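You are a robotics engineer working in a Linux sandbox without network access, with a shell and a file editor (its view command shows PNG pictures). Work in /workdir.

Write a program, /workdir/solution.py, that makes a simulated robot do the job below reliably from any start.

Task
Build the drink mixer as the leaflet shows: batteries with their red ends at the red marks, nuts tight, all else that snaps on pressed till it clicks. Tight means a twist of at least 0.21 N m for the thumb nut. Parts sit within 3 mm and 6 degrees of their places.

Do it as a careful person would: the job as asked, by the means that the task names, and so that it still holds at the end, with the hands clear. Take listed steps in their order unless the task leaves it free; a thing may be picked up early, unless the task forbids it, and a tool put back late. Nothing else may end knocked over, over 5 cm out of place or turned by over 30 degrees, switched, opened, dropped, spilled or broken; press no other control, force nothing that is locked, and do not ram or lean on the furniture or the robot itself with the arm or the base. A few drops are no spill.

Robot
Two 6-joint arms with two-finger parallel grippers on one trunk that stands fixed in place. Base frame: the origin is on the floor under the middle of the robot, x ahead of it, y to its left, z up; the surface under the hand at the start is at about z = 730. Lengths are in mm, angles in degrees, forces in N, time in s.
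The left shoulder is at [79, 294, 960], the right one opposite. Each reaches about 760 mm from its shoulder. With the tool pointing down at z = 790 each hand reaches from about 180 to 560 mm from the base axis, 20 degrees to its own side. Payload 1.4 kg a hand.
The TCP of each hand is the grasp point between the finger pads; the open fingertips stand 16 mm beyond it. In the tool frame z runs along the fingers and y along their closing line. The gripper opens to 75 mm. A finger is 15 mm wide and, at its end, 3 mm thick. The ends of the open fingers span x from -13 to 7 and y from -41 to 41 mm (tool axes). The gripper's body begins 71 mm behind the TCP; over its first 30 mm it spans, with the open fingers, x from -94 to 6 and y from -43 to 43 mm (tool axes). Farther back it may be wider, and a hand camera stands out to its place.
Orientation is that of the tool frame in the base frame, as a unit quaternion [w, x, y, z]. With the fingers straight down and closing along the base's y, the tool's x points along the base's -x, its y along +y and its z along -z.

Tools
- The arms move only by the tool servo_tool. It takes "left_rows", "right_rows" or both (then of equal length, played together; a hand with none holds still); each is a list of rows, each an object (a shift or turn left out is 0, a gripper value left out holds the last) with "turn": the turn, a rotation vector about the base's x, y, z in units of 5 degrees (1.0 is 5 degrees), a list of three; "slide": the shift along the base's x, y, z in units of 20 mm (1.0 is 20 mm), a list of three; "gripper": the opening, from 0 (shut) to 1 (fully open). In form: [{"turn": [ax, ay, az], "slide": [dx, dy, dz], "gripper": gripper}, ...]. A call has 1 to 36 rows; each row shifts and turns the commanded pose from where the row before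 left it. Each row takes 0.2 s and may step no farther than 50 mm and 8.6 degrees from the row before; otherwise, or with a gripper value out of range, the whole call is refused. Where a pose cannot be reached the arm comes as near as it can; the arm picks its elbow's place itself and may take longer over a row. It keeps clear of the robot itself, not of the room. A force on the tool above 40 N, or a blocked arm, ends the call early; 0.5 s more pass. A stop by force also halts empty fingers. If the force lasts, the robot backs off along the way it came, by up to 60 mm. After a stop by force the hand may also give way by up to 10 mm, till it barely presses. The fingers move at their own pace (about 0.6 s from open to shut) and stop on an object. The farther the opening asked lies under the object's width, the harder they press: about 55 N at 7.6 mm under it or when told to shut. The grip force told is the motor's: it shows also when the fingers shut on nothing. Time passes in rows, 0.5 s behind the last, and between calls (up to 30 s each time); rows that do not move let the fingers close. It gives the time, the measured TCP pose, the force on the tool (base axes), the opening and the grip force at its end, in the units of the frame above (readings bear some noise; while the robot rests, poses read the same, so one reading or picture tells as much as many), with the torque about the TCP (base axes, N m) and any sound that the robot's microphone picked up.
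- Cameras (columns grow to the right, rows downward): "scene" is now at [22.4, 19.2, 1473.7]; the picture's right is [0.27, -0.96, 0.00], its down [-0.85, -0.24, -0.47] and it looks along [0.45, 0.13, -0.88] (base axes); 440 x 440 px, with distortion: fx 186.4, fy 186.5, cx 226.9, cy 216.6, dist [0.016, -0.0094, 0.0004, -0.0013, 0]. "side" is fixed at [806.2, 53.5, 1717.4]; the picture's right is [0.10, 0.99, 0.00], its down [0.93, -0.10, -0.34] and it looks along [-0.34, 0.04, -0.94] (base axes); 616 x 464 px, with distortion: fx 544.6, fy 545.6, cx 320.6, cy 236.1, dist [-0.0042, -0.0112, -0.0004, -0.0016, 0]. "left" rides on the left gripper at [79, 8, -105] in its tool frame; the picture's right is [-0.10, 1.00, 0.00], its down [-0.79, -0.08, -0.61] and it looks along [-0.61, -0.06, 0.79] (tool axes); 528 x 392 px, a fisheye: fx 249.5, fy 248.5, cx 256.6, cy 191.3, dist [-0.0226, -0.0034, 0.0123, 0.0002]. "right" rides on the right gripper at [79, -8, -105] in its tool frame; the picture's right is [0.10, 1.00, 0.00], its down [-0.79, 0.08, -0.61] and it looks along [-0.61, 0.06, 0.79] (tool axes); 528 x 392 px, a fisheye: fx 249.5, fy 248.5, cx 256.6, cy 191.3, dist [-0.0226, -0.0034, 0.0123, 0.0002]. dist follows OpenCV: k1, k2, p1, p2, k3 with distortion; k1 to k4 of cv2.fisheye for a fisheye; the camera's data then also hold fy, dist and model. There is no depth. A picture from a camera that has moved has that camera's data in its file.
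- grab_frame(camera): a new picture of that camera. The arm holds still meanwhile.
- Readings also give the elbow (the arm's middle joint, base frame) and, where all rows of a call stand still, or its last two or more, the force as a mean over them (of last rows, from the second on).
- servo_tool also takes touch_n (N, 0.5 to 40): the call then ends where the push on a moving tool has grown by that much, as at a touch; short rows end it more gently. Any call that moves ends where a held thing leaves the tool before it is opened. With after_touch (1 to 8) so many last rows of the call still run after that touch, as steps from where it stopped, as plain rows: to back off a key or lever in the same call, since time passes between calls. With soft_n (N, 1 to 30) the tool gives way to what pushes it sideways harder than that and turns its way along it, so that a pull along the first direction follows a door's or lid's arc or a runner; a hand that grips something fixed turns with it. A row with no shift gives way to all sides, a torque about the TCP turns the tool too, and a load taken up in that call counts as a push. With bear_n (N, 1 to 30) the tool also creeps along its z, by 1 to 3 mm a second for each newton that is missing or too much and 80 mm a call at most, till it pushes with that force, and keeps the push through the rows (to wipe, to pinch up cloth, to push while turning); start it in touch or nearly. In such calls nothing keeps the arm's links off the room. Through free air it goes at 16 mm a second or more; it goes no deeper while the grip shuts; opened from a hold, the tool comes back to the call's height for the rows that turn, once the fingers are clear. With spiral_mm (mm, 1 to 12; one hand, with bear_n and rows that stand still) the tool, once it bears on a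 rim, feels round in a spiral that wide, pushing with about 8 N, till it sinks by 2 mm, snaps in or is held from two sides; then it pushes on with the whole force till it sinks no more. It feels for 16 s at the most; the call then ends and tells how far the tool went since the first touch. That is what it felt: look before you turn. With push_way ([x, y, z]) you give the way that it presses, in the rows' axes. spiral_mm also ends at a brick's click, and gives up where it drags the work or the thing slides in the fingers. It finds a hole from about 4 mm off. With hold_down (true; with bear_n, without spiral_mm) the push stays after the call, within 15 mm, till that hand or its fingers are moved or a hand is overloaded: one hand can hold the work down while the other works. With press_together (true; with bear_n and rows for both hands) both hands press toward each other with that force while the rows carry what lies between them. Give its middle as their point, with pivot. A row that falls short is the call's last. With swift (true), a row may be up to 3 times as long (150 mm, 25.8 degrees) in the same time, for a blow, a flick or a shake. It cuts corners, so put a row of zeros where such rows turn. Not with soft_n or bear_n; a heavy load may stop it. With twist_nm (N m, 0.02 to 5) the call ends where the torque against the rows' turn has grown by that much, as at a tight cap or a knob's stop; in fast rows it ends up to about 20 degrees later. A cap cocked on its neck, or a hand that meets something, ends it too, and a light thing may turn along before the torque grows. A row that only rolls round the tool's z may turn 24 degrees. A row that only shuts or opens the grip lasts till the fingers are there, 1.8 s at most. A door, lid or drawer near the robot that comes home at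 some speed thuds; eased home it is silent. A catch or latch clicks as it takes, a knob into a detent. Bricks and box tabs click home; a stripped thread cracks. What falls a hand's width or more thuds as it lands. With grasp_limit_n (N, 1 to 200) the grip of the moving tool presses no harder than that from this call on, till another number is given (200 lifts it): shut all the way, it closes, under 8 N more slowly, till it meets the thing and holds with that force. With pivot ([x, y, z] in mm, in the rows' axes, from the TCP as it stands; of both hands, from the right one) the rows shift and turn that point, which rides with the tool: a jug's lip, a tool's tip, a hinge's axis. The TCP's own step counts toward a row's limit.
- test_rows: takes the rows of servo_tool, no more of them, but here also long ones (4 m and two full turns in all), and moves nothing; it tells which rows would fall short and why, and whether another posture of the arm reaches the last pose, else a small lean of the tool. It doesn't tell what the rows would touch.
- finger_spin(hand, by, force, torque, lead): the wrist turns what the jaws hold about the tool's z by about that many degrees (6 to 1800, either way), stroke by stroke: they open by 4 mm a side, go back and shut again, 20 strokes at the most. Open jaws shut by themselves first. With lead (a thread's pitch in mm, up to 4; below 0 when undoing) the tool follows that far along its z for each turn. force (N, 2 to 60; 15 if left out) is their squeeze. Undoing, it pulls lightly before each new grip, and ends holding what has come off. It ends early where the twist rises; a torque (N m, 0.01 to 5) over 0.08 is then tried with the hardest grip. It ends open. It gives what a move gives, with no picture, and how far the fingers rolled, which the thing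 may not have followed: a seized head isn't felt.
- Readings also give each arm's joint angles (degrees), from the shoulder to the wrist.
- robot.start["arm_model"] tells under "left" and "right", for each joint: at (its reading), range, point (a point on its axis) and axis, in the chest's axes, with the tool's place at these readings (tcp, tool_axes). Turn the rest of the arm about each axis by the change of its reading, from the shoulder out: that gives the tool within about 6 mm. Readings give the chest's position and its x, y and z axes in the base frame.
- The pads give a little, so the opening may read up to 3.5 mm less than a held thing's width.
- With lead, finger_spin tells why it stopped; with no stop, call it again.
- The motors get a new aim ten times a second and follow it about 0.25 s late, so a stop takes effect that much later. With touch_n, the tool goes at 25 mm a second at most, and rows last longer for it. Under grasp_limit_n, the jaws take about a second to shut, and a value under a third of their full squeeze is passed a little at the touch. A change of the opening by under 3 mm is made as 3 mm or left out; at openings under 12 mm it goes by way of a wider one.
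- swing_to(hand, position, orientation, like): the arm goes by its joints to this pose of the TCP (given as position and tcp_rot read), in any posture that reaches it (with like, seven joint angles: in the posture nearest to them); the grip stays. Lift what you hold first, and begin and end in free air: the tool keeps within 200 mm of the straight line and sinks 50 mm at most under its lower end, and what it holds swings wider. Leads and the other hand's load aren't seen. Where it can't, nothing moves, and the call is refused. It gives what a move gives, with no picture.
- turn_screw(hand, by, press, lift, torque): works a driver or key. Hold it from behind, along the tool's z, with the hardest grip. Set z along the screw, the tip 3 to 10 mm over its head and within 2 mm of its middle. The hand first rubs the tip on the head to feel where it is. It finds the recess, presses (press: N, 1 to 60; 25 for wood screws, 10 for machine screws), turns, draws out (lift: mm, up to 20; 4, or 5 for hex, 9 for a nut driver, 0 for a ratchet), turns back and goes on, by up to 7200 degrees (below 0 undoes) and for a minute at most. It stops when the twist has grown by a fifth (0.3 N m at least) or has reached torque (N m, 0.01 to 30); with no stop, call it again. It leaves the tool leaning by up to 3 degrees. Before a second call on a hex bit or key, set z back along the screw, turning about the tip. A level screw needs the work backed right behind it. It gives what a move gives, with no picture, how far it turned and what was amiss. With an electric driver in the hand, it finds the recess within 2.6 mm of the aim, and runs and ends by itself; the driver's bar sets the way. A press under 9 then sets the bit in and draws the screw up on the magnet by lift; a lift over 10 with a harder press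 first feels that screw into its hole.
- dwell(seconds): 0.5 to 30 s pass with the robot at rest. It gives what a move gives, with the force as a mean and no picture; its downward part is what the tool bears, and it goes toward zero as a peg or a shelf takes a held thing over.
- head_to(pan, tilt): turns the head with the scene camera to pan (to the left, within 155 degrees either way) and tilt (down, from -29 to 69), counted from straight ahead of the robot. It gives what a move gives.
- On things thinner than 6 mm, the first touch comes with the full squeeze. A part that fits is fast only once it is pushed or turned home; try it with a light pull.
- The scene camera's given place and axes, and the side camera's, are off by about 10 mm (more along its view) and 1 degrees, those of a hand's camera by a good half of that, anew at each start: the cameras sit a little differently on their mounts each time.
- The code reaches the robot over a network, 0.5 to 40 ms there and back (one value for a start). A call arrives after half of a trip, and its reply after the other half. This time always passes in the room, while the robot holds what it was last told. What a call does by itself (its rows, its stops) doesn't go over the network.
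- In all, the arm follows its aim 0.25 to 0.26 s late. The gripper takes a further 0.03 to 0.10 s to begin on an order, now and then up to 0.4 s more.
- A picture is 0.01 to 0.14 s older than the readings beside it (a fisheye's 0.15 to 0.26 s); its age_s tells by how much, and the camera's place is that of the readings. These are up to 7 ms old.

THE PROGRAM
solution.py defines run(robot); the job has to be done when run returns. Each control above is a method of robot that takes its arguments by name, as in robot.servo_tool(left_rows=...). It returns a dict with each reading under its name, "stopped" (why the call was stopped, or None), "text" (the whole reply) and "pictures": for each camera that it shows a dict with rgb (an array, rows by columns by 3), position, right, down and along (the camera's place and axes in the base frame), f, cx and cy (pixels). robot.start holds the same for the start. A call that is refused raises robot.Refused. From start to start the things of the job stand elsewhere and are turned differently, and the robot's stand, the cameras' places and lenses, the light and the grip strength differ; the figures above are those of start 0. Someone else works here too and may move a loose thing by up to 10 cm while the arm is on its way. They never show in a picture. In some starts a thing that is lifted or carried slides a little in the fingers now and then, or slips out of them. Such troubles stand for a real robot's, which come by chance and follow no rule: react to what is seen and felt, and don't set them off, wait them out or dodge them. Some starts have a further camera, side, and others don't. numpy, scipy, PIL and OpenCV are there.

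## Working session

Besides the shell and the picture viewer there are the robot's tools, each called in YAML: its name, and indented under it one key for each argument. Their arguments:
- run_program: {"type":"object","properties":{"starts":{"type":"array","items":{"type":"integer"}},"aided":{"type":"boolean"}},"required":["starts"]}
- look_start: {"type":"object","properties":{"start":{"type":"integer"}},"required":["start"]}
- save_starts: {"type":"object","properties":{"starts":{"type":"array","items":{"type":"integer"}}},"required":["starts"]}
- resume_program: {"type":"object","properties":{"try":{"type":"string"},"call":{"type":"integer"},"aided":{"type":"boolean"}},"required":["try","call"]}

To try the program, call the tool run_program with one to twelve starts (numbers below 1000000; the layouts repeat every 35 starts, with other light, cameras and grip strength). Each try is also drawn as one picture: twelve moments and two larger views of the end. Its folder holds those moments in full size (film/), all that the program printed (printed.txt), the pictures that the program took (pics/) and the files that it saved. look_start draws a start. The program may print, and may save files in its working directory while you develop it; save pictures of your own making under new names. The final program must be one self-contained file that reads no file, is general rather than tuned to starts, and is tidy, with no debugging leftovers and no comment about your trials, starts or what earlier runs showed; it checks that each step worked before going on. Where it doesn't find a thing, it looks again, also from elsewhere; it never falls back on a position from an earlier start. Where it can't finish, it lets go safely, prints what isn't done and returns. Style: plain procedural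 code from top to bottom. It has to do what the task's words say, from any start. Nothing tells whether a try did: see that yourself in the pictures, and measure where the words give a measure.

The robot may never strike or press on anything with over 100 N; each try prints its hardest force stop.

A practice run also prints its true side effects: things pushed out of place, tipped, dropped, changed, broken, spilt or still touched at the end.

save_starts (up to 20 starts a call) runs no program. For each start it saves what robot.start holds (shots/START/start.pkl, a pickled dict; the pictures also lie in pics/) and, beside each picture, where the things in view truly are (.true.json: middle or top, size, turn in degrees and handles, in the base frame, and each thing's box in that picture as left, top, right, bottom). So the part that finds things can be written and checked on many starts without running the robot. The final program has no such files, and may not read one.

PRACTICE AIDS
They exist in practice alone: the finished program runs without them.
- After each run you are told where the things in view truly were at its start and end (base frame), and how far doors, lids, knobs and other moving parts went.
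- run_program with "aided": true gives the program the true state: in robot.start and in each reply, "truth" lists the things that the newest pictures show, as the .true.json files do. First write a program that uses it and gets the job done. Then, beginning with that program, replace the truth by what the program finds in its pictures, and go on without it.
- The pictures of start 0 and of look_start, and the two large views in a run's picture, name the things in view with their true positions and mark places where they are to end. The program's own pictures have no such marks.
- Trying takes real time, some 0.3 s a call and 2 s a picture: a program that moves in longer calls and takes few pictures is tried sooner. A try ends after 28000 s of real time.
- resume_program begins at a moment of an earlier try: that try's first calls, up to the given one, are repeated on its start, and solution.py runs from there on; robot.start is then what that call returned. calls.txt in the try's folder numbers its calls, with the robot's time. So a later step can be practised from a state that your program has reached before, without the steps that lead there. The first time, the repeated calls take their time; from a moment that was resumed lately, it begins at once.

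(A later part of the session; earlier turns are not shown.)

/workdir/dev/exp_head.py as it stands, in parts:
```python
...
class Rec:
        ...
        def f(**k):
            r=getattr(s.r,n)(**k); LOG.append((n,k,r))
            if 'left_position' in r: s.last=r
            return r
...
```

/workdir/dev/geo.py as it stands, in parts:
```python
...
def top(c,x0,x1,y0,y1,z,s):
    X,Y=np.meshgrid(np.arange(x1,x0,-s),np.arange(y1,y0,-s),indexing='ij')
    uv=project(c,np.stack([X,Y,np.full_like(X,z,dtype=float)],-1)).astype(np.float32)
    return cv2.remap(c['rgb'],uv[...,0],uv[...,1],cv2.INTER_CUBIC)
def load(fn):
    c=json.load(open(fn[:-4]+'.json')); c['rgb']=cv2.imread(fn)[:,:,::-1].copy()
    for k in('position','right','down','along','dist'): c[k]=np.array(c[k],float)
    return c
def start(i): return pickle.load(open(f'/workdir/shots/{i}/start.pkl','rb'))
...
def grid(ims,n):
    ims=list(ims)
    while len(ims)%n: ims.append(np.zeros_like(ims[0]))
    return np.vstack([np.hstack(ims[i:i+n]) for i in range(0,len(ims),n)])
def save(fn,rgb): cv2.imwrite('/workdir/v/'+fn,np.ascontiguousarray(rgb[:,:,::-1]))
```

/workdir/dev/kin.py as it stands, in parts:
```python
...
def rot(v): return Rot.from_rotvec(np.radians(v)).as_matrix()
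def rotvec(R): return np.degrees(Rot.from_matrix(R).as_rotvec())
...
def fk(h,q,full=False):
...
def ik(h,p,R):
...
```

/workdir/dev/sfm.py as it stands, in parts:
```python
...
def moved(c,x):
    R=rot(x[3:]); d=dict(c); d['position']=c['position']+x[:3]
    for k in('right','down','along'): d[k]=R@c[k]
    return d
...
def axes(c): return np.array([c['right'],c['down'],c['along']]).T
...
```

```bash
cd /workdir/dev; cat > t4.py <<'EOF'
import os; os.environ['OMP_NUM_THREADS']='1'; os.environ['OPENBLAS_NUM_THREADS']='1'
from sfm import *
from scipy.optimize import least_squares
C0,(C,X,ci,pi,uv,e)=pickle.load(open('sfm5.pkl','rb'))
idx=list(range(22))+[22,30,40,50]+list(range(58,80))
def grav(h,q):
    p,R,P,A=fk(h,q,True)
    ms=[(1.5,(P[1]+P[2])/2,2),(1.0,(P[2]+P[3])/2,3),(0.45,P[3],4),(0.4,P[4],5),(0.7,p+R@[-40,0,-90],6)]
    return np.array([sum(np.cross(c-P[j],[0,0,-9.81*m])@A[j]/1000 for m,c,k in ms if k>j) for j in range(6)])
G={i:grav(C0[i]['hand'],C0[i]['q']) for i in idx}
S={i:np.sign(C0[i]['q']-C0[i-1]['q']) for i in idx}
def pred(i,x,use):
    c=C0[i]; h=c['hand']; y=x[7:31] if h=='left' else x[31:55]
    q=ik(h,c['p'],c['R']); p0,R0=fk(h,q)
    p,R=fk(h,q+y[:6]+use[0]*y[12:18]*G[i]+use[1]*y[18:24]*S[i])
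    cp=R0.T@(c['position']-p0); cA=R0.T@axes(c)
    return p+R@(cp+y[6:9]), R@rot(y[9:12])@cA
def res(x,use):
    out=[]
    for i in idx:
        p,A=pred(i,x,use); Rg=rot(x[3:6]); o=np.array([400,0,900])
        out.append(np.r_[(Rg@(C[i]['position']-o)*(1+x[6]/1000)+o+x[:3]-p)/0.4,rotvec(Rg@axes(C[i])@A.T)/0.05])
    pr=np.r_[[50]*3,[10]*3,50,np.tile(np.r_[[2]*6,[6]*3,[3]*3,[0.5]*6,[0.3]*6],2)]
    return np.r_[np.ravel(out),x/pr]
for use in((0,0),(1,0),(1,1)):
    r=least_squares(res,np.zeros(55),args=(use,),method='lm'); f=r.fun[:6*len(idx)].reshape(-1,6)*[.4,.4,.4,.05,.05,.05]
    print(use,f.std(0),np.abs(f).max(0)); print(r.x[:7]); print(r.x[7:31].reshape(4,6)); print(r.x[31:].reshape(4,6))
print(np.array([c['R'].T@(c['position']-c['p']) for c in C0[20:34]]))
print(np.array([rotvec(c['R'].T@axes(c)) for c in C0[20:34]]))
print(np.array([G[i] for i in idx[:6]]))
EOF
time python3 t4.py
```

```text
(0, 0) [0.44 0.58 0.55 0.11 0.13 0.12] [0.89 1.29 1.18 0.26 0.36 0.2 ]
[ 1.24  6.84 -8.48  0.64  1.65  0.22 11.04]
[[-1.68  0.79  0.99  1.86 -0.38 -0.87]
 [-8.93 -0.93  1.85  0.07 -0.64  1.74]
 [ 0.    0.    0.    0.    0.    0.  ]
 [ 0.    0.    0.    0.    0.    0.  ]]
[[ 1.11  0.54  0.53 -1.97 -1.63 -0.99]
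 [ 1.12 -2.92 -4.82  0.28 -0.37 -1.8 ]
 [ 0.    0.    0.    0.    0.    0.  ]
 [ 0.    0.    0.    0.    0.    0.  ]]
(1, 0) [0.4  0.56 0.49 0.04 0.06 0.12] [0.94 1.14 1.19 0.1  0.16 0.2 ]
[ 0.88  6.67 -8.02  0.66  1.68  0.2  11.07]
[[-1.65  0.31 -0.04  2.14 -0.39 -0.89]
 [-9.   -1.04  3.22  0.03 -0.55  1.7 ]
 [ 0.    0.04  0.14  0.37  1.58  0.16]
 [ 0.    0.    0.    0.    0.    0.  ]]
[[ 1.07 -0.    1.22 -1.86 -1.72 -1.07]
 [ 0.99 -2.65 -3.89  0.37 -0.3  -1.74]
 [ 0.    0.04 -0.13  0.36  1.28 -0.27]
 [ 0.    0.    0.    0.    0.    0.  ]]
(1, 1) [0.34 0.51 0.5  0.04 0.06 0.08] [0.93 1.45 1.24 0.12 0.14 0.25]
[ 1.26  6.88 -7.86  0.66  1.67  0.2  10.03]
[[-1.67  0.3  -0.4   2.18 -0.4  -0.92]
 [-9.37 -1.    3.48  0.03 -0.54  1.68]
 [ 0.    0.04  0.2   0.31  1.27  0.11]
 [-0.09 -0.01 -0.02 -0.01 -0.03  0.01]]
[[ 1.1   0.06  0.91 -1.81 -1.71 -0.93]
 [ 0.76 -2.83 -3.57  0.37 -0.3  -1.87]
 [ 0.    0.04 -0.1   0.37  1.14 -0.29]
 [-0.09  0.01  0.03  0.01 -0.01 -0.01]]
[[  80.21    8.38 -104.06]
 [  78.95    9.03 -104.14]
 [  79.21    9.18 -103.9 ]
 [  78.97    9.13 -104.21]
 [  79.28    8.99 -104.09]
 [  79.19    8.81 -104.06]
 [  79.01    9.05 -103.91]
 [  78.9     9.04 -104.22]
 [  78.89    9.   -104.24]
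 [  78.72    9.05 -104.29]
 [  79.1     8.92 -104.02]
 [  79.2     9.15 -104.06]
 [  79.28    8.52 -104.18]
 [  79.06    8.84 -103.88]]
[[-28.41 -31.21  91.74]
 [-28.43 -31.32  91.69]
 [-28.55 -31.44  91.76]
 [-28.54 -31.3   91.75]
 [-28.57 -31.28  91.73]
 [-28.6  -31.29  91.69]
 [-28.57 -31.22  91.7 ]
 [-28.39 -31.3   91.76]
 [-28.48 -31.35  91.81]
 [-28.4  -31.33  91.83]
 [-28.43 -31.33  91.7 ]
 [-28.62 -31.35  91.67]
 [-28.6  -31.36  91.7 ]
 [-28.53 -31.23  91.7 ]]
[[ 0.    5.26  5.64  0.69 -0.01  0.01]
 [ 0.    5.99  5.18  0.16 -0.01  0.  ]
 [ 0.    8.89  5.01 -0.06 -0.08  0.  ]
 [ 0.    9.44  5.56  0.49 -0.07  0.  ]
 [ 0.    6.81  4.74 -0.29 -0.05  0.01]
 [ 0.   10.59  5.18  0.22 -0.05  0.  ]]
real	0m21.921s
user	0m21.591s
sys	0m0.160s
```

```bash
cd /workdir/dev; cat > t5.py <<'EOF'
from sfm import *
C0,(C,X,ci,pi,uv,e)=pickle.load(open('sfm5.pkl','rb'))
x=np.array([1.26,6.88,-7.86,0.66,1.67,0.2,10.03]); o=np.array([400,0,900])
X=(X-o)@rot(x[3:6]).T*(1+x[6]/1000)+o+x[:3]
good=np.bincount(pi[e<1],minlength=len(X))>=4; X=X[good]
m=(np.abs(X[:,2]-730)<14)&(X[:,0]<800)&(abs(X[:,1])<600); print(np.histogram(X[m,2],np.arange(716,745,1)))
im=np.zeros((500,900,3),np.uint8)
for p in X:
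    cv2.circle(im,(int((900-p[1])/2),int((1100-p[0])/2)),2,cv2.applyColorMap(np.uint8([[np.clip(p[2]-730,0,255)]]),cv2.COLORMAP_JET)[0,0].tolist()[::-1],-1)
im2=np.zeros((500,900,3),np.uint8)
for p in X[abs(X[:,1])<200]: cv2.circle(im2,(int(p[0]-100),int(1100-p[2])),1,(255,255,255),-1)
for p in X[(X[:,1]>300)&(X[:,1]<520)]: cv2.circle(im2,(int(p[0]-100),int(1100-p[2])),1,(255,0,0),-1)
for p in X[(X[:,1]<-400)&(X[:,1]>-700)]: cv2.circle(im2,(int(p[0]-100),int(1100-p[2])),1,(0,255,0),-1)
for z in(730,830,930,1030): cv2.line(im2,(0,1100-z),(900,1100-z),(60,60,60))
for xx in range(200,1000,100): cv2.line(im2,(xx-100,0),(xx-100,500),(60,60,60))
G=np.array([c['rgb'] for c in C0[:22]]); mx=np.percentile(G,80,axis=0).astype(np.uint8)[::-1,::-1]
save('a.png',np.vstack([np.hstack([im,im2]),cv2.resize((mx[0:270,40:490]/255.)**0.6*255,None,fx=4,fy=4,interpolation=cv2.INTER_CUBIC).clip(0,255).astype(np.uint8)]))
EOF
python3 t5.py
```

```text
(array([ 3,  0,  1,  1,  8,  4,  5,  7,  7,  9, 16, 22, 19, 25, 18, 20, 18, 17, 27, 19, 19, 35, 19, 20, 29, 30, 18, 15]), array([716, 717, 718, 719, 720, 721, 722, 723, 724, 725, 726, 727, 728, 729, 730, 731, 732, 733, 734, 735, 736, 737, 738, 739, 740, 741, 742, 743, 744]))
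```

View /workdir/v/a.png

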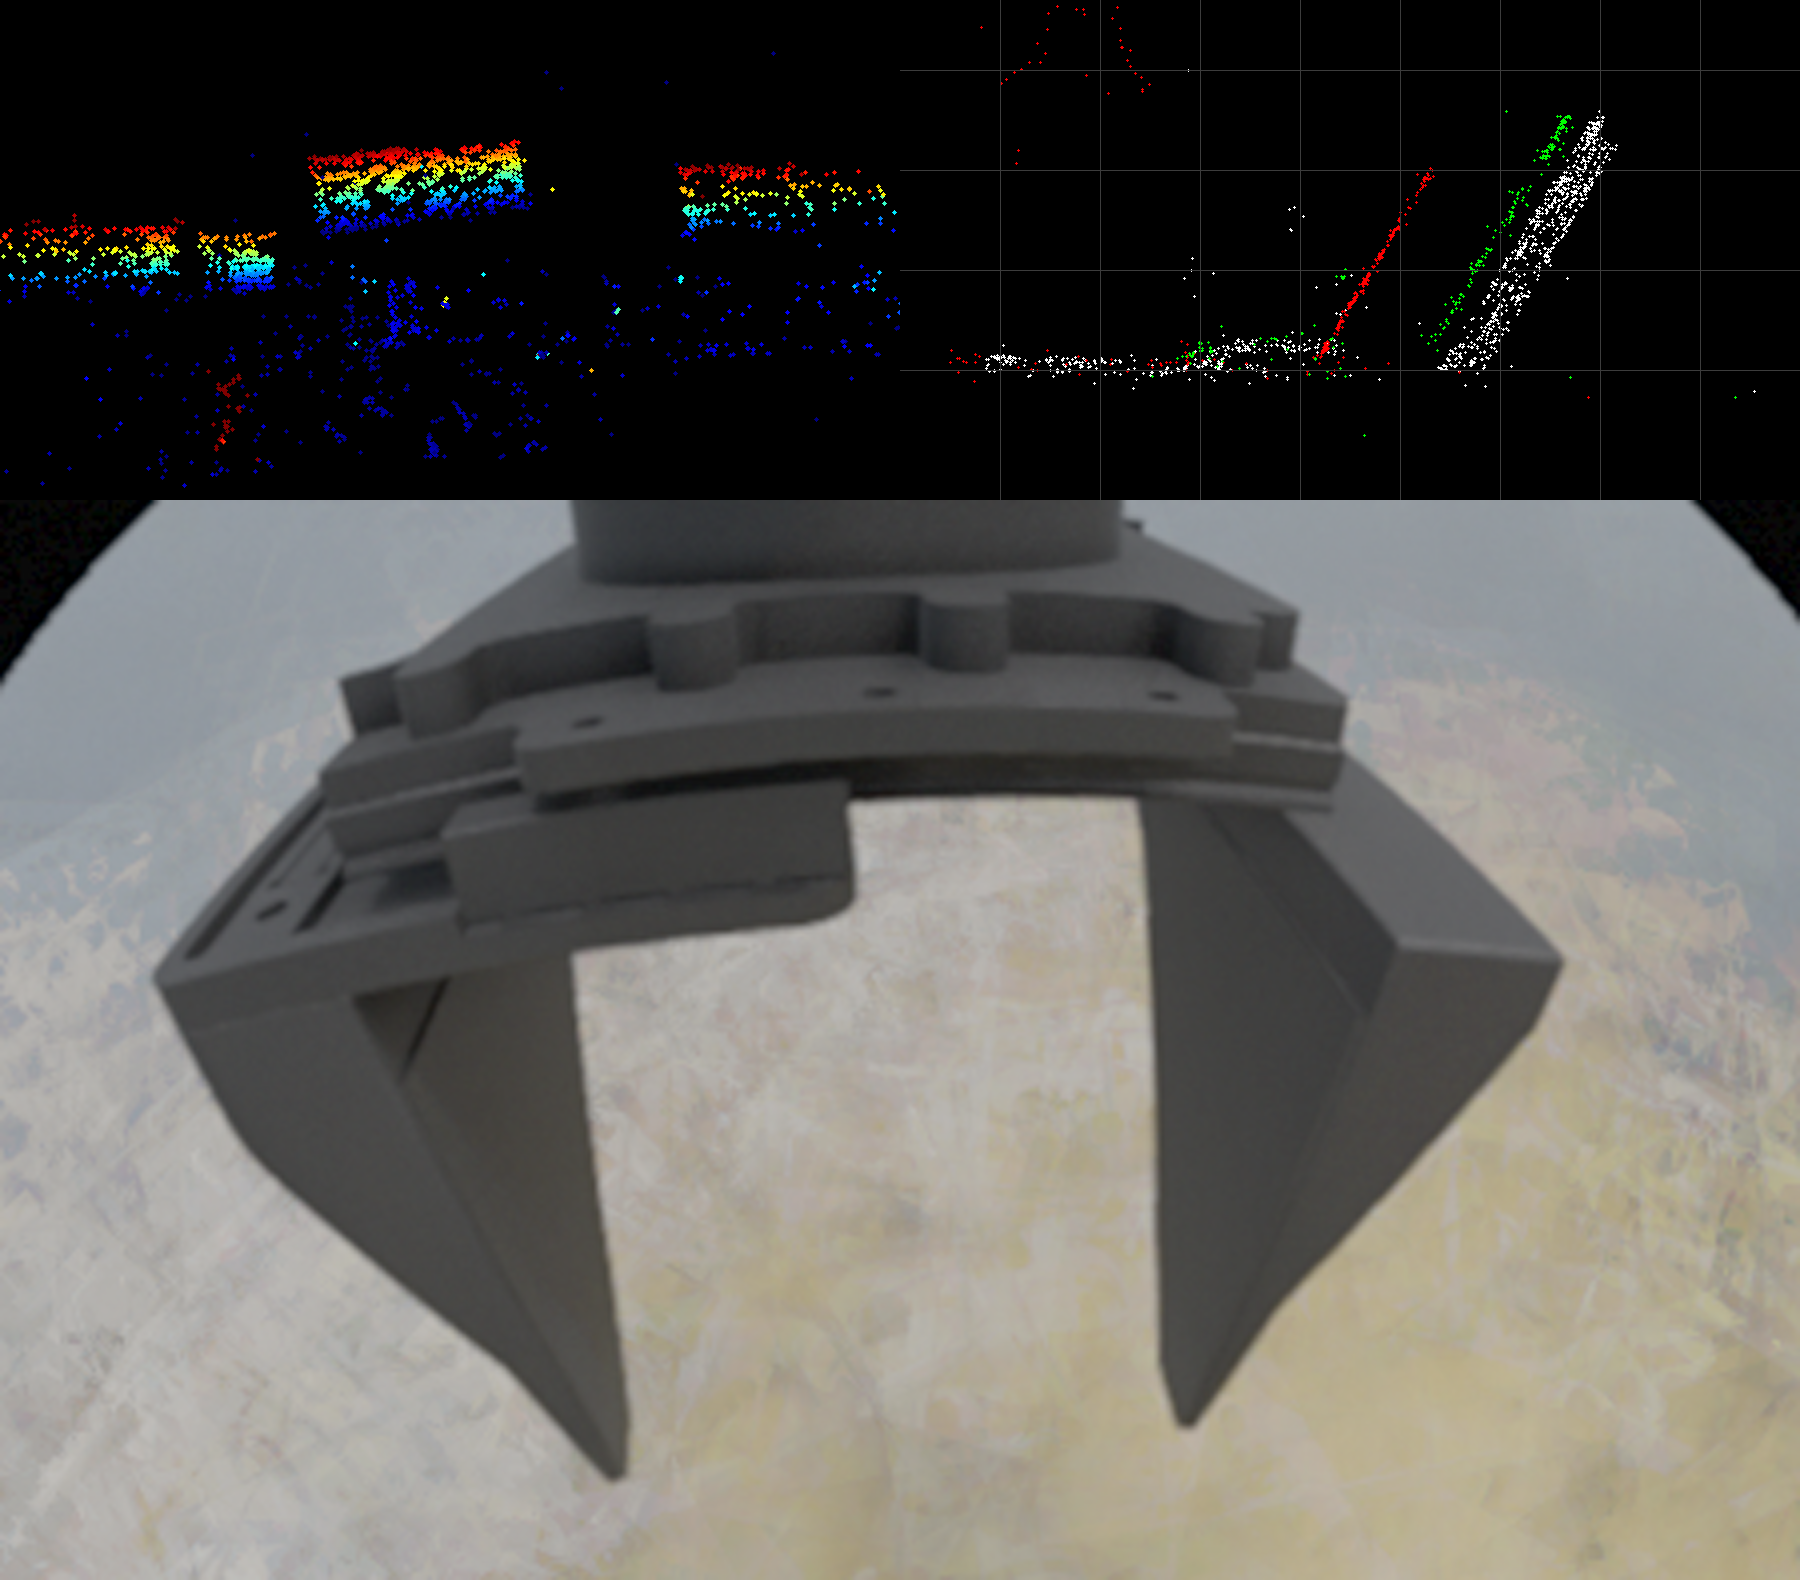

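```bash
cd /workdir/dev; cat > t6.py <<'EOF'
from sfm import *
C0,(C,X,ci,pi,uv,e)=pickle.load(open('sfm5.pkl','rb'))
x=np.array([1.26,6.88,-7.86,0.66,1.67,0.2,10.03]); o=np.array([400,0,900])
ims=[]
for i in(2,4,12,58,60,62):
    c=moved(C[i],np.r_[0,0,0,x[3:6]]); c['position']=(C[i]['position']-o)@rot(x[3:6]).T*(1+x[6]/1000)+o+x[:3]
    t=top(c,150,600,-300,300,730,1.0); g=np.log(t.astype(np.float32).mean(2)+5)
    hp=cv2.GaussianBlur(g,(0,0),1.2)-cv2.GaussianBlur(g,(0,0),5)
    ims.append(np.dstack([np.clip(128+hp*3000,0,255).astype(np.uint8)]*3))
save('a.png',grid(ims,3))
EOF
python3 t6.py
```

```text
(no output)
```

View /workdir/v/a.png

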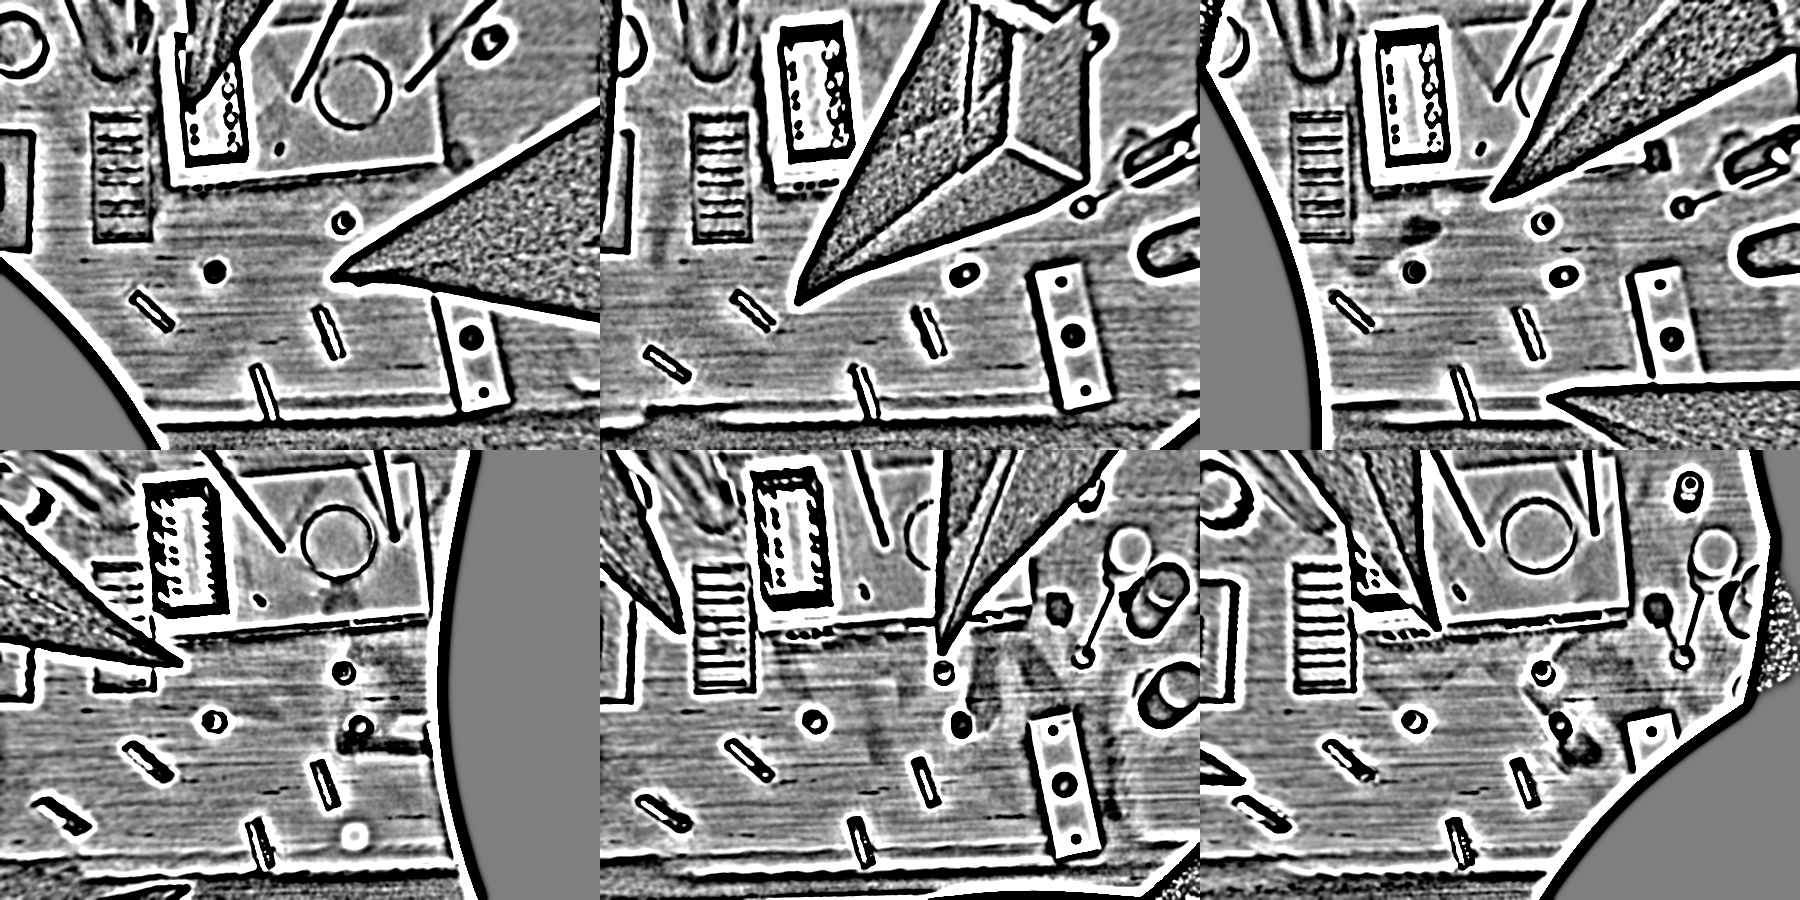

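```bash
mkdir -p /workdir/src; cd /workdir/src; cat > 10_geometry.py <<'EOF'
# ---------------------------------------------------------------- geometry

TABLE = 730.0
UP = np.array([0.0, 0.0, 1.0])
DOWN = np.diag([-1.0, 1.0, -1.0])
SIDE = {"left": 1, "right": -1}
OTHER = {"left": "right", "right": "left"}
JOINT_LOW = np.array([-148.0, -88, 22, -88, 2, -118])
JOINT_HIGH = np.array([173.0, 118, 175, 88, 178, 118])
UPPER_ARM, FOREARM = 264.0, np.hypot(245, 60)


def norm(v):
    return np.linalg.norm(v, axis=-1)


def unit(v):
    return v / (norm(v)[..., None] + 1e-12)


def wrap(angle, period=360):
    return (angle + period / 2) % period - period / 2


def rot(vector):
    """The rotation matrix of a rotation vector in degrees."""
    return cv2.Rodrigues(np.radians(np.array(vector, float)))[0]


def rotvec(R):
    return np.degrees(cv2.Rodrigues(np.ascontiguousarray(R[:3, :3]))[0].ravel())


def pose(place=(0, 0, 0), R=np.eye(3)):
    T = np.eye(4)
    T[:3, :3], T[:3, 3] = R, place
    return T


def step_pose(six):
    return pose(six[:3], rot(six[3:]))


def yawed(yaw, place=(0, 0, 0)):
    return pose(place, rot([0, 0, yaw]))


def yaw_of(T):
    return np.degrees(np.arctan2(T[1, 0], T[0, 0]))


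def tilt_of(T):
    return np.degrees(np.arccos(np.clip(T[2, 2], -1, 1)))


def inv(T):
    return pose(-T[:3, :3].T @ T[:3, 3], T[:3, :3].T)


def apply(T, points):
    return np.asarray(points) @ T[:3, :3].T + T[:3, 3]


def shifted(T, by):
    return pose(T[:3, 3] + by, T[:3, :3])


def raised(T, by):
    return shifted(T, UP * by)


def gap(A, B):
    """The shift and the turn, in base axes, that lead from pose A to pose B."""
    return B[:3, 3] - A[:3, 3], rotvec(B[:3, :3] @ A[:3, :3].T)


def between(A, B, share):
    shift, turn = gap(A, B)
    return pose(A[:3, 3] + shift * share, rot(turn * share) @ A[:3, :3])


def pointing(heading, tilt, roll=0):
    """Tool axes: fingers down, tilted up toward the heading, then rolled about themselves."""
    return rot([0, 0, heading]) @ rot([0, -tilt, 0]) @ rot([0, 0, roll]) @ DOWN


def bearing(hand, place):
    """The heading from a hand's shoulder to a place."""
    return np.degrees(np.arctan2(place[1] - 300 * SIDE[hand], place[0] - 60))


def reach(hand, place):
    return np.hypot(place[1] - 300 * SIDE[hand], place[0] - 60)


def forward(hand, q):
    """The tool's pose at these joint angles, and each joint's place and axis."""
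    s = SIDE[hand]
    T = pose([60, 300 * s, 960])
    links = ([0, 0, 0], [20, 0, 0], [0, 0, 264], [245, 0, 60], [0, 0, -74], [0, 0, 0])
    axes = np.array([[0, 0, -s], [0, 1, 0], [0, 1, 0], [0, 1, 0], [s, 0, 0], [0, 0, s]], float)
    places, directions = [], []
    for link, axis, angle in zip(links, axes, q - np.array([0, 0, 90, 90, 90, 0])):
        T = T @ pose(link, rot(axis * angle))
        places.append(T[:3, 3])
        directions.append(T[:3, :3] @ axis)
    return T @ pose([-44, 0, -166.3], DOWN), np.array(places), np.array(directions)


def inverse(hand, T):
    """The joint angles for a tool pose; beyond its reach the arm comes out straight."""
    s = SIDE[hand]
    wrist = T[:3, 3] - T[:3, :3] @ [44, 0, 166.3] - [60, 300 * s, 960]
    heading = math.atan2(wrist[1], wrist[0])
    M = rot([0, 0, -math.degrees(heading)]) @ T[:3, :3] @ DOWN
    pitch, sway, roll = math.atan2(M[0, 2], M[2, 2]), math.asin(max(-1, min(1, -M[1, 2]))), math.atan2(M[1, 0], M[1, 1])
    out = math.hypot(wrist[0], wrist[1]) + 74 * math.sin(pitch) - 20
    up = wrist[2] + 74 * math.cos(pitch)
    bend = math.acos(max(-1, min(1, (out ** 2 + up ** 2 - UPPER_ARM ** 2 - FOREARM ** 2) / (2 * UPPER_ARM * FOREARM))))
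    shoulder = math.atan2(out, up) - math.atan2(FOREARM * math.sin(bend), UPPER_ARM + FOREARM * math.cos(bend))
    elbow = bend + math.atan2(60, 245)
    return np.degrees([-s * heading, shoulder, elbow, pitch + math.pi - shoulder - elbow, math.pi / 2 + s * sway, s * roll])


def joint_room(q):
    return min((q - JOINT_LOW).min(), (JOINT_HIGH - q).min())


def project(view, points):
    """The pixels at which a hand camera sees these points."""
    p = (np.asarray(points) - view["T"][:3, 3]) @ view["T"][:3, :3]
    r = np.hypot(p[..., 0], p[..., 1]) + 1e-9
    angle = np.arctan2(r, p[..., 2])
    a2, k = np.minimum(angle * angle, 2.0), view["dist"]
    scale = angle * (1 + a2 * (k[0] + a2 * (k[1] + a2 * (k[2] + a2 * k[3])))) / r
    return p[..., :2] * scale[..., None] * view["focal"] + view["centre"]


def lens_rays(view, pixels):
    """The directions, in the camera's axes, in which these pixels look."""
    p = (np.asarray(pixels, float) - view["centre"]) / view["focal"]
    r = norm(p) + 1e-9
    angle, k = r, view["dist"]
    for _ in range(6):
        a2 = angle * angle
        angle = r / (1 + a2 * (k[0] + a2 * (k[1] + a2 * (k[2] + a2 * k[3]))))
    return np.concatenate([p * (np.sin(angle) / r)[..., None], np.cos(angle)[..., None]], -1)


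def sample(image, pixels):
    flat = np.asarray(pixels, np.float32).reshape(-1, 2)
    grid = np.resize(flat, (len(flat) // 1024 + 1, 1024, 2))
    values = cv2.remap(image, grid, None, cv2.INTER_LINEAR)
    return values.reshape(-1, *image.shape[2:])[:len(flat)].reshape(*pixels.shape[:-1], *image.shape[2:])
EOF
cat > 00_head.py <<'EOF'
"""Builds the drink mixer as its leaflet shows."""
import math

import cv2
import numpy as np
from scipy import ndimage, sparse
from scipy.spatial.transform import Rotation


EOF
cat > ../dev/e2.py <<'EOF'
SURVEY=[ # x, y, z, heading, tilt, roll
 (250,330,950,5,-8,0),(330,470,960,15,12,-25),(450,420,965,15,22,35),(470,270,960,0,28,-5),(400,230,940,-10,0,-60),
 (300,200,940,-15,-5,60),(480,130,965,-20,26,30),(440,10,960,-35,20,-35),(340,-20,945,-45,0,20),(240,90,945,-40,-12,-30),(330,150,990,-20,15,5),(400,330,935,5,5,75)]
def T2(T): return T[:3,3],T[:3,:3]
def run(robot):
    robot=Rec(robot)
    def mv(h,p,R,g=None):
        p0,R0=pose_(robot,h); rows=rows_for(np.array(p)-p0,rotvec(R@R0.T))+[{},{}]
        assert joint_room(inverse(h,pose(p,R)))>0,(h,p,inverse(h,pose(p,R)))
        if g is not None: rows[0]['gripper']=g; rows+=[{},{}]
        r=robot.servo_tool(**{h+'_rows':rows})
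        if r['stopped']: print(r['text'])
    def park(h): mv(h,[230,430*SIDE[h],980],pointing(30*SIDE[h],0))
    def look(h,p,hd,t,r=0,g=None): mv(h,p,pointing(hd,t,r),g); robot.grab_frame(camera=h)
    try:
        for h in SIDE: park(h)
        for h,s in SIDE.items():
            for x,y,z,hd,t,r in SURVEY: look(h,[x,y*s,z],hd*s,t,r*s)
            park(h)
        # openings
        for h,s in SIDE.items():
            for g in(1,0.7,0.4,0.2,0,1): look(h,[300,150*s,930],0,-5,0,g)
            park(h)
        # left looks at right gripper
        for g in(1,0):
          for hd,roll in((90,0),(90,90),(10,0)):
            mv('right',[330,-90,900],pointing(hd,0,0) if roll==0 and hd==10 else pointing(45,0,45 if roll==0 else -90),g)
            for p,hd2,t in(([330,60,900],-75,50),([400,70,880],-100,45)):
                look('left',p,hd2,t)
        mv('right',[330,-200,960],pointing(10,0),1); park('right')
        # close-ups
        for p,hd,t in(([400,100,850],-30,10),([430,90,810],-25,20),([470,95,815],-35,0),([420,130,830],-70,0),([440,200,830],-70,20),([500,200,860],-10,20),([500,280,800],0,10),([400,290,800],0,0),([310,150,780],-20,10),([330,90,765],-30,30),([300,-20,780],-50,25),([400,40,800],-30,35)):
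            look('left',p,hd,t)
        mv('left',[350,100,960],pointing(-20,10)); park('left')
        for p,hd,t in(([300,-300,900],20,10),([290,-350,780],0,20),([300,-290,810],20,35),([260,-170,790],30,0),([300,-90,775],40,30),([330,-190,880],30,20),([330,-240,860],40,40),([380,-120,940],30,0),([430,-100,930],30,25),([370,-340,900],0,20),([350,-340,870],0,45),([350,-340,960],0,10),([500,-230,900],10,15)):
            look('right',p,hd,t)
    finally: save_log()
EOF
cd ../dev; cat > exp_head.py <<'EOF'
import pickle, os, time
LOG=[]
def save_log(): pickle.dump(LOG,open('log.pkl','wb'))
class Rec:
    def __init__(s,robot): s.r=robot; s.start=robot.start; s.last=robot.start; s.Refused=robot.Refused; LOG.append(('start',{},robot.start))
    def __getattr__(s,n):
        def f(**k):
            r=getattr(s.r,n)(**k); LOG.append((n,k,r))
            if 'left_position' in r: s.last=r
            return r
        return f
def q2R(q): return Rotation.from_quat([q[1],q[2],q[3],q[0]]).as_matrix()
def pose_(robot,h): return np.array(robot.last[h+'_position']),q2R(robot.last[h+'_tcp_rot'])
def rows_for(d,rv,step=30,turn=6,n=None):
    n=n or int(max(1,np.ceil(np.linalg.norm(d)/step),np.ceil(np.linalg.norm(rv)/turn)))
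    return [{'slide':list(np.asarray(d)/n/20),'turn':list(np.asarray(rv)/n/5)} for _ in range(n)]
EOF
cat ../src/00_head.py ../src/10_geometry.py exp_head.py e2.py > ../solution.py; cat > /tmp/chk.py <<'EOF'
import sys; sys.path.insert(0,'/workdir')
from solution import *
class Fake:
    Refused=Exception
    def __init__(s):
        s.start=pickle.load(open('/workdir/shots/2/start.pkl','rb')); s.T={h:pose(s.start[h+'_position'],q2R(s.start[h+'_tcp_rot'])) for h in SIDE}
    def servo_tool(s,**k):
        for h in SIDE:
            for r in k.get(h+'_rows',[]):
                s.T[h]=pose(s.T[h][:3,3]+20*np.array(r.get('slide',[0,0,0])),rot(5*np.array(r.get('turn',[0,0,0])))@s.T[h][:3,:3])
                q=inverse(h,s.T[h])
                if joint_room(q)<2: print(h,s.T[h][:3,3].round(),q.round())
                assert np.abs(forward(h,q)[0]-s.T[h]).max()<0.01 or joint_room(q)<0
            assert len(k.get(h+'_rows',[]))<=36
        o={'stopped':None}
        for h in SIDE: o[h+'_position']=s.T[h][:3,3]; o[h+'_tcp_rot']=np.roll(Rotation.from_matrix(s.T[h][:3,:3]).as_quat(),1)
        return o
    def grab_frame(s,**k): return {}
os.chdir('/tmp'); run(Fake())
EOF
python3 /tmp/chk.py
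```

```text
Traceback (most recent call last):
  File "/tmp/chk.py", line 19, in <module>
    os.chdir('/tmp'); run(Fake())
                      ~~~^^^^^^^^
  File "/workdir/solution.py", line 197, in run
    for x,y,z,hd,t,r in SURVEY: look(h,[x,y*s,z],hd*s,t,r*s)
                                ~~~~^^^^^^^^^^^^^^^^^^^^^^^^
  File "/workdir/solution.py", line 193, in look
    def look(h,p,hd,t,r=0,g=None): mv(h,p,pointing(hd,t,r),g); robot.grab_frame(camera=h)
                                   ~~^^^^^^^^^^^^^^^^^^^^^^^^
  File "/workdir/solution.py", line 188, in mv
    assert joint_room(inverse(h,pose(p,R)))>0,(h,p,inverse(h,pose(p,R)))
           ^^^^^^^^^^^^^^^^^^^^^^^^^^^^^^^^^^
AssertionError: ('left', [340, -20, 945], array([46.62824394, 48.89311928, 43.03355944, 88.07332128, 90.        ,
       21.62824394]))
```

```bash
cd /workdir/dev; sed -i 's/(340,-20,945,-45,0,20)/(330,0,945,-45,8,20)/; s/(\[380,-120,940\],30,0)/([380,-120,940],30,6)/; s/(\[470,95,815\],-35,0)/([470,95,815],-35,5)/' e2.py; cat ../src/00_head.py ../src/10_geometry.py exp_head.py e2.py > ../solution.py; sed 's/assert joint_room(inverse(h,pose(p,R)))>0,.*/pass/' ../solution.py > /tmp/solution.py; sed -i "s#/workdir')#/tmp')#" /tmp/chk.py; python3 /tmp/chk.py
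```

```text
(no output)
```

run_program:
  starts: [2]

```text
start 2: the program ran to its end; ended at 229 s after 162 calls; force stops 0; side effects: none; picture: runs/006_start2/film.png
truly, at the start (base frame, mm): mixer base middle [496.0, -7.0, 815.0], turned -86.0 degrees; drip dish middle [569.0, 269.0, 736.0], turned 79.0 degrees; steel beaker middle [557.0, 173.0, 775.0], turned -90.0 degrees; motor bridge middle [263.0, -169.0, 736.0], turned -170.0 degrees; post sleeve middle [425.0, -347.0, 795.0], turned -90.0 degrees; buffer ring middle [336.0, 77.0, 734.0], turned 124.0 degrees; post sleeve middle [475.0, -347.0, 795.0], turned -90.0 degrees; buffer ring middle [382.0, -53.0, 734.0], turned 85.0 degrees; whisk middle [394.0, -194.0, 786.0], turned -14.0 degrees; mixer battery middle [247.0, 225.0, 737.0], turned -126.0 degrees; mixer battery middle [214.0, 32.0, 737.0], turned 16.0 degrees; mixer battery middle [271.0, -33.0, 737.0], turned 19.0 degrees; mixer battery middle [297.0, 139.0, 737.0], turned -133.0 degrees; thumb nut middle [309.0, -357.0, 737.0], turned -34.0 degrees; thumb nut middle [558.0, -204.0, 737.0], turned -5.0 degrees; battery cover middle [424.0, 290.0, 740.0], turned -93.0 degrees
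truly, at the end (base frame, mm): mixer base middle [496.0, -7.0, 815.0], turned -86.0 degrees; drip dish middle [569.0, 269.0, 736.0], turned 79.0 degrees; steel beaker middle [557.0, 173.0, 775.0], turned -90.0 degrees; motor bridge middle [263.0, -169.0, 736.0], turned -170.0 degrees; post sleeve middle [425.0, -347.0, 795.0], turned -90.0 degrees; buffer ring middle [336.0, 77.0, 734.0], turned 124.0 degrees; post sleeve middle [475.0, -347.0, 795.0], turned -90.0 degrees; buffer ring middle [382.0, -53.0, 734.0], turned 85.0 degrees; whisk middle [394.0, -194.0, 786.0], turned -14.0 degrees; mixer battery middle [247.0, 225.0, 737.0], turned -126.0 degrees; mixer battery middle [214.0, 32.0, 737.0], turned 16.0 degrees; mixer battery middle [271.0, -33.0, 737.0], turned 19.0 degrees; mixer battery middle [297.0, 139.0, 737.0], turned -133.0 degrees; thumb nut middle [309.0, -357.0, 737.0], turned -34.0 degrees; thumb nut middle [558.0, -204.0, 737.0], turned -5.0 degrees; battery cover middle [424.0, 290.0, 740.0], turned -93.0 degrees
```

```bash
cd /workdir
ls runs; cat runs/$(ls runs | tail -1)/printed.txt | head
```

```text
002_start1
003_start1
005_start2
006_start2
```

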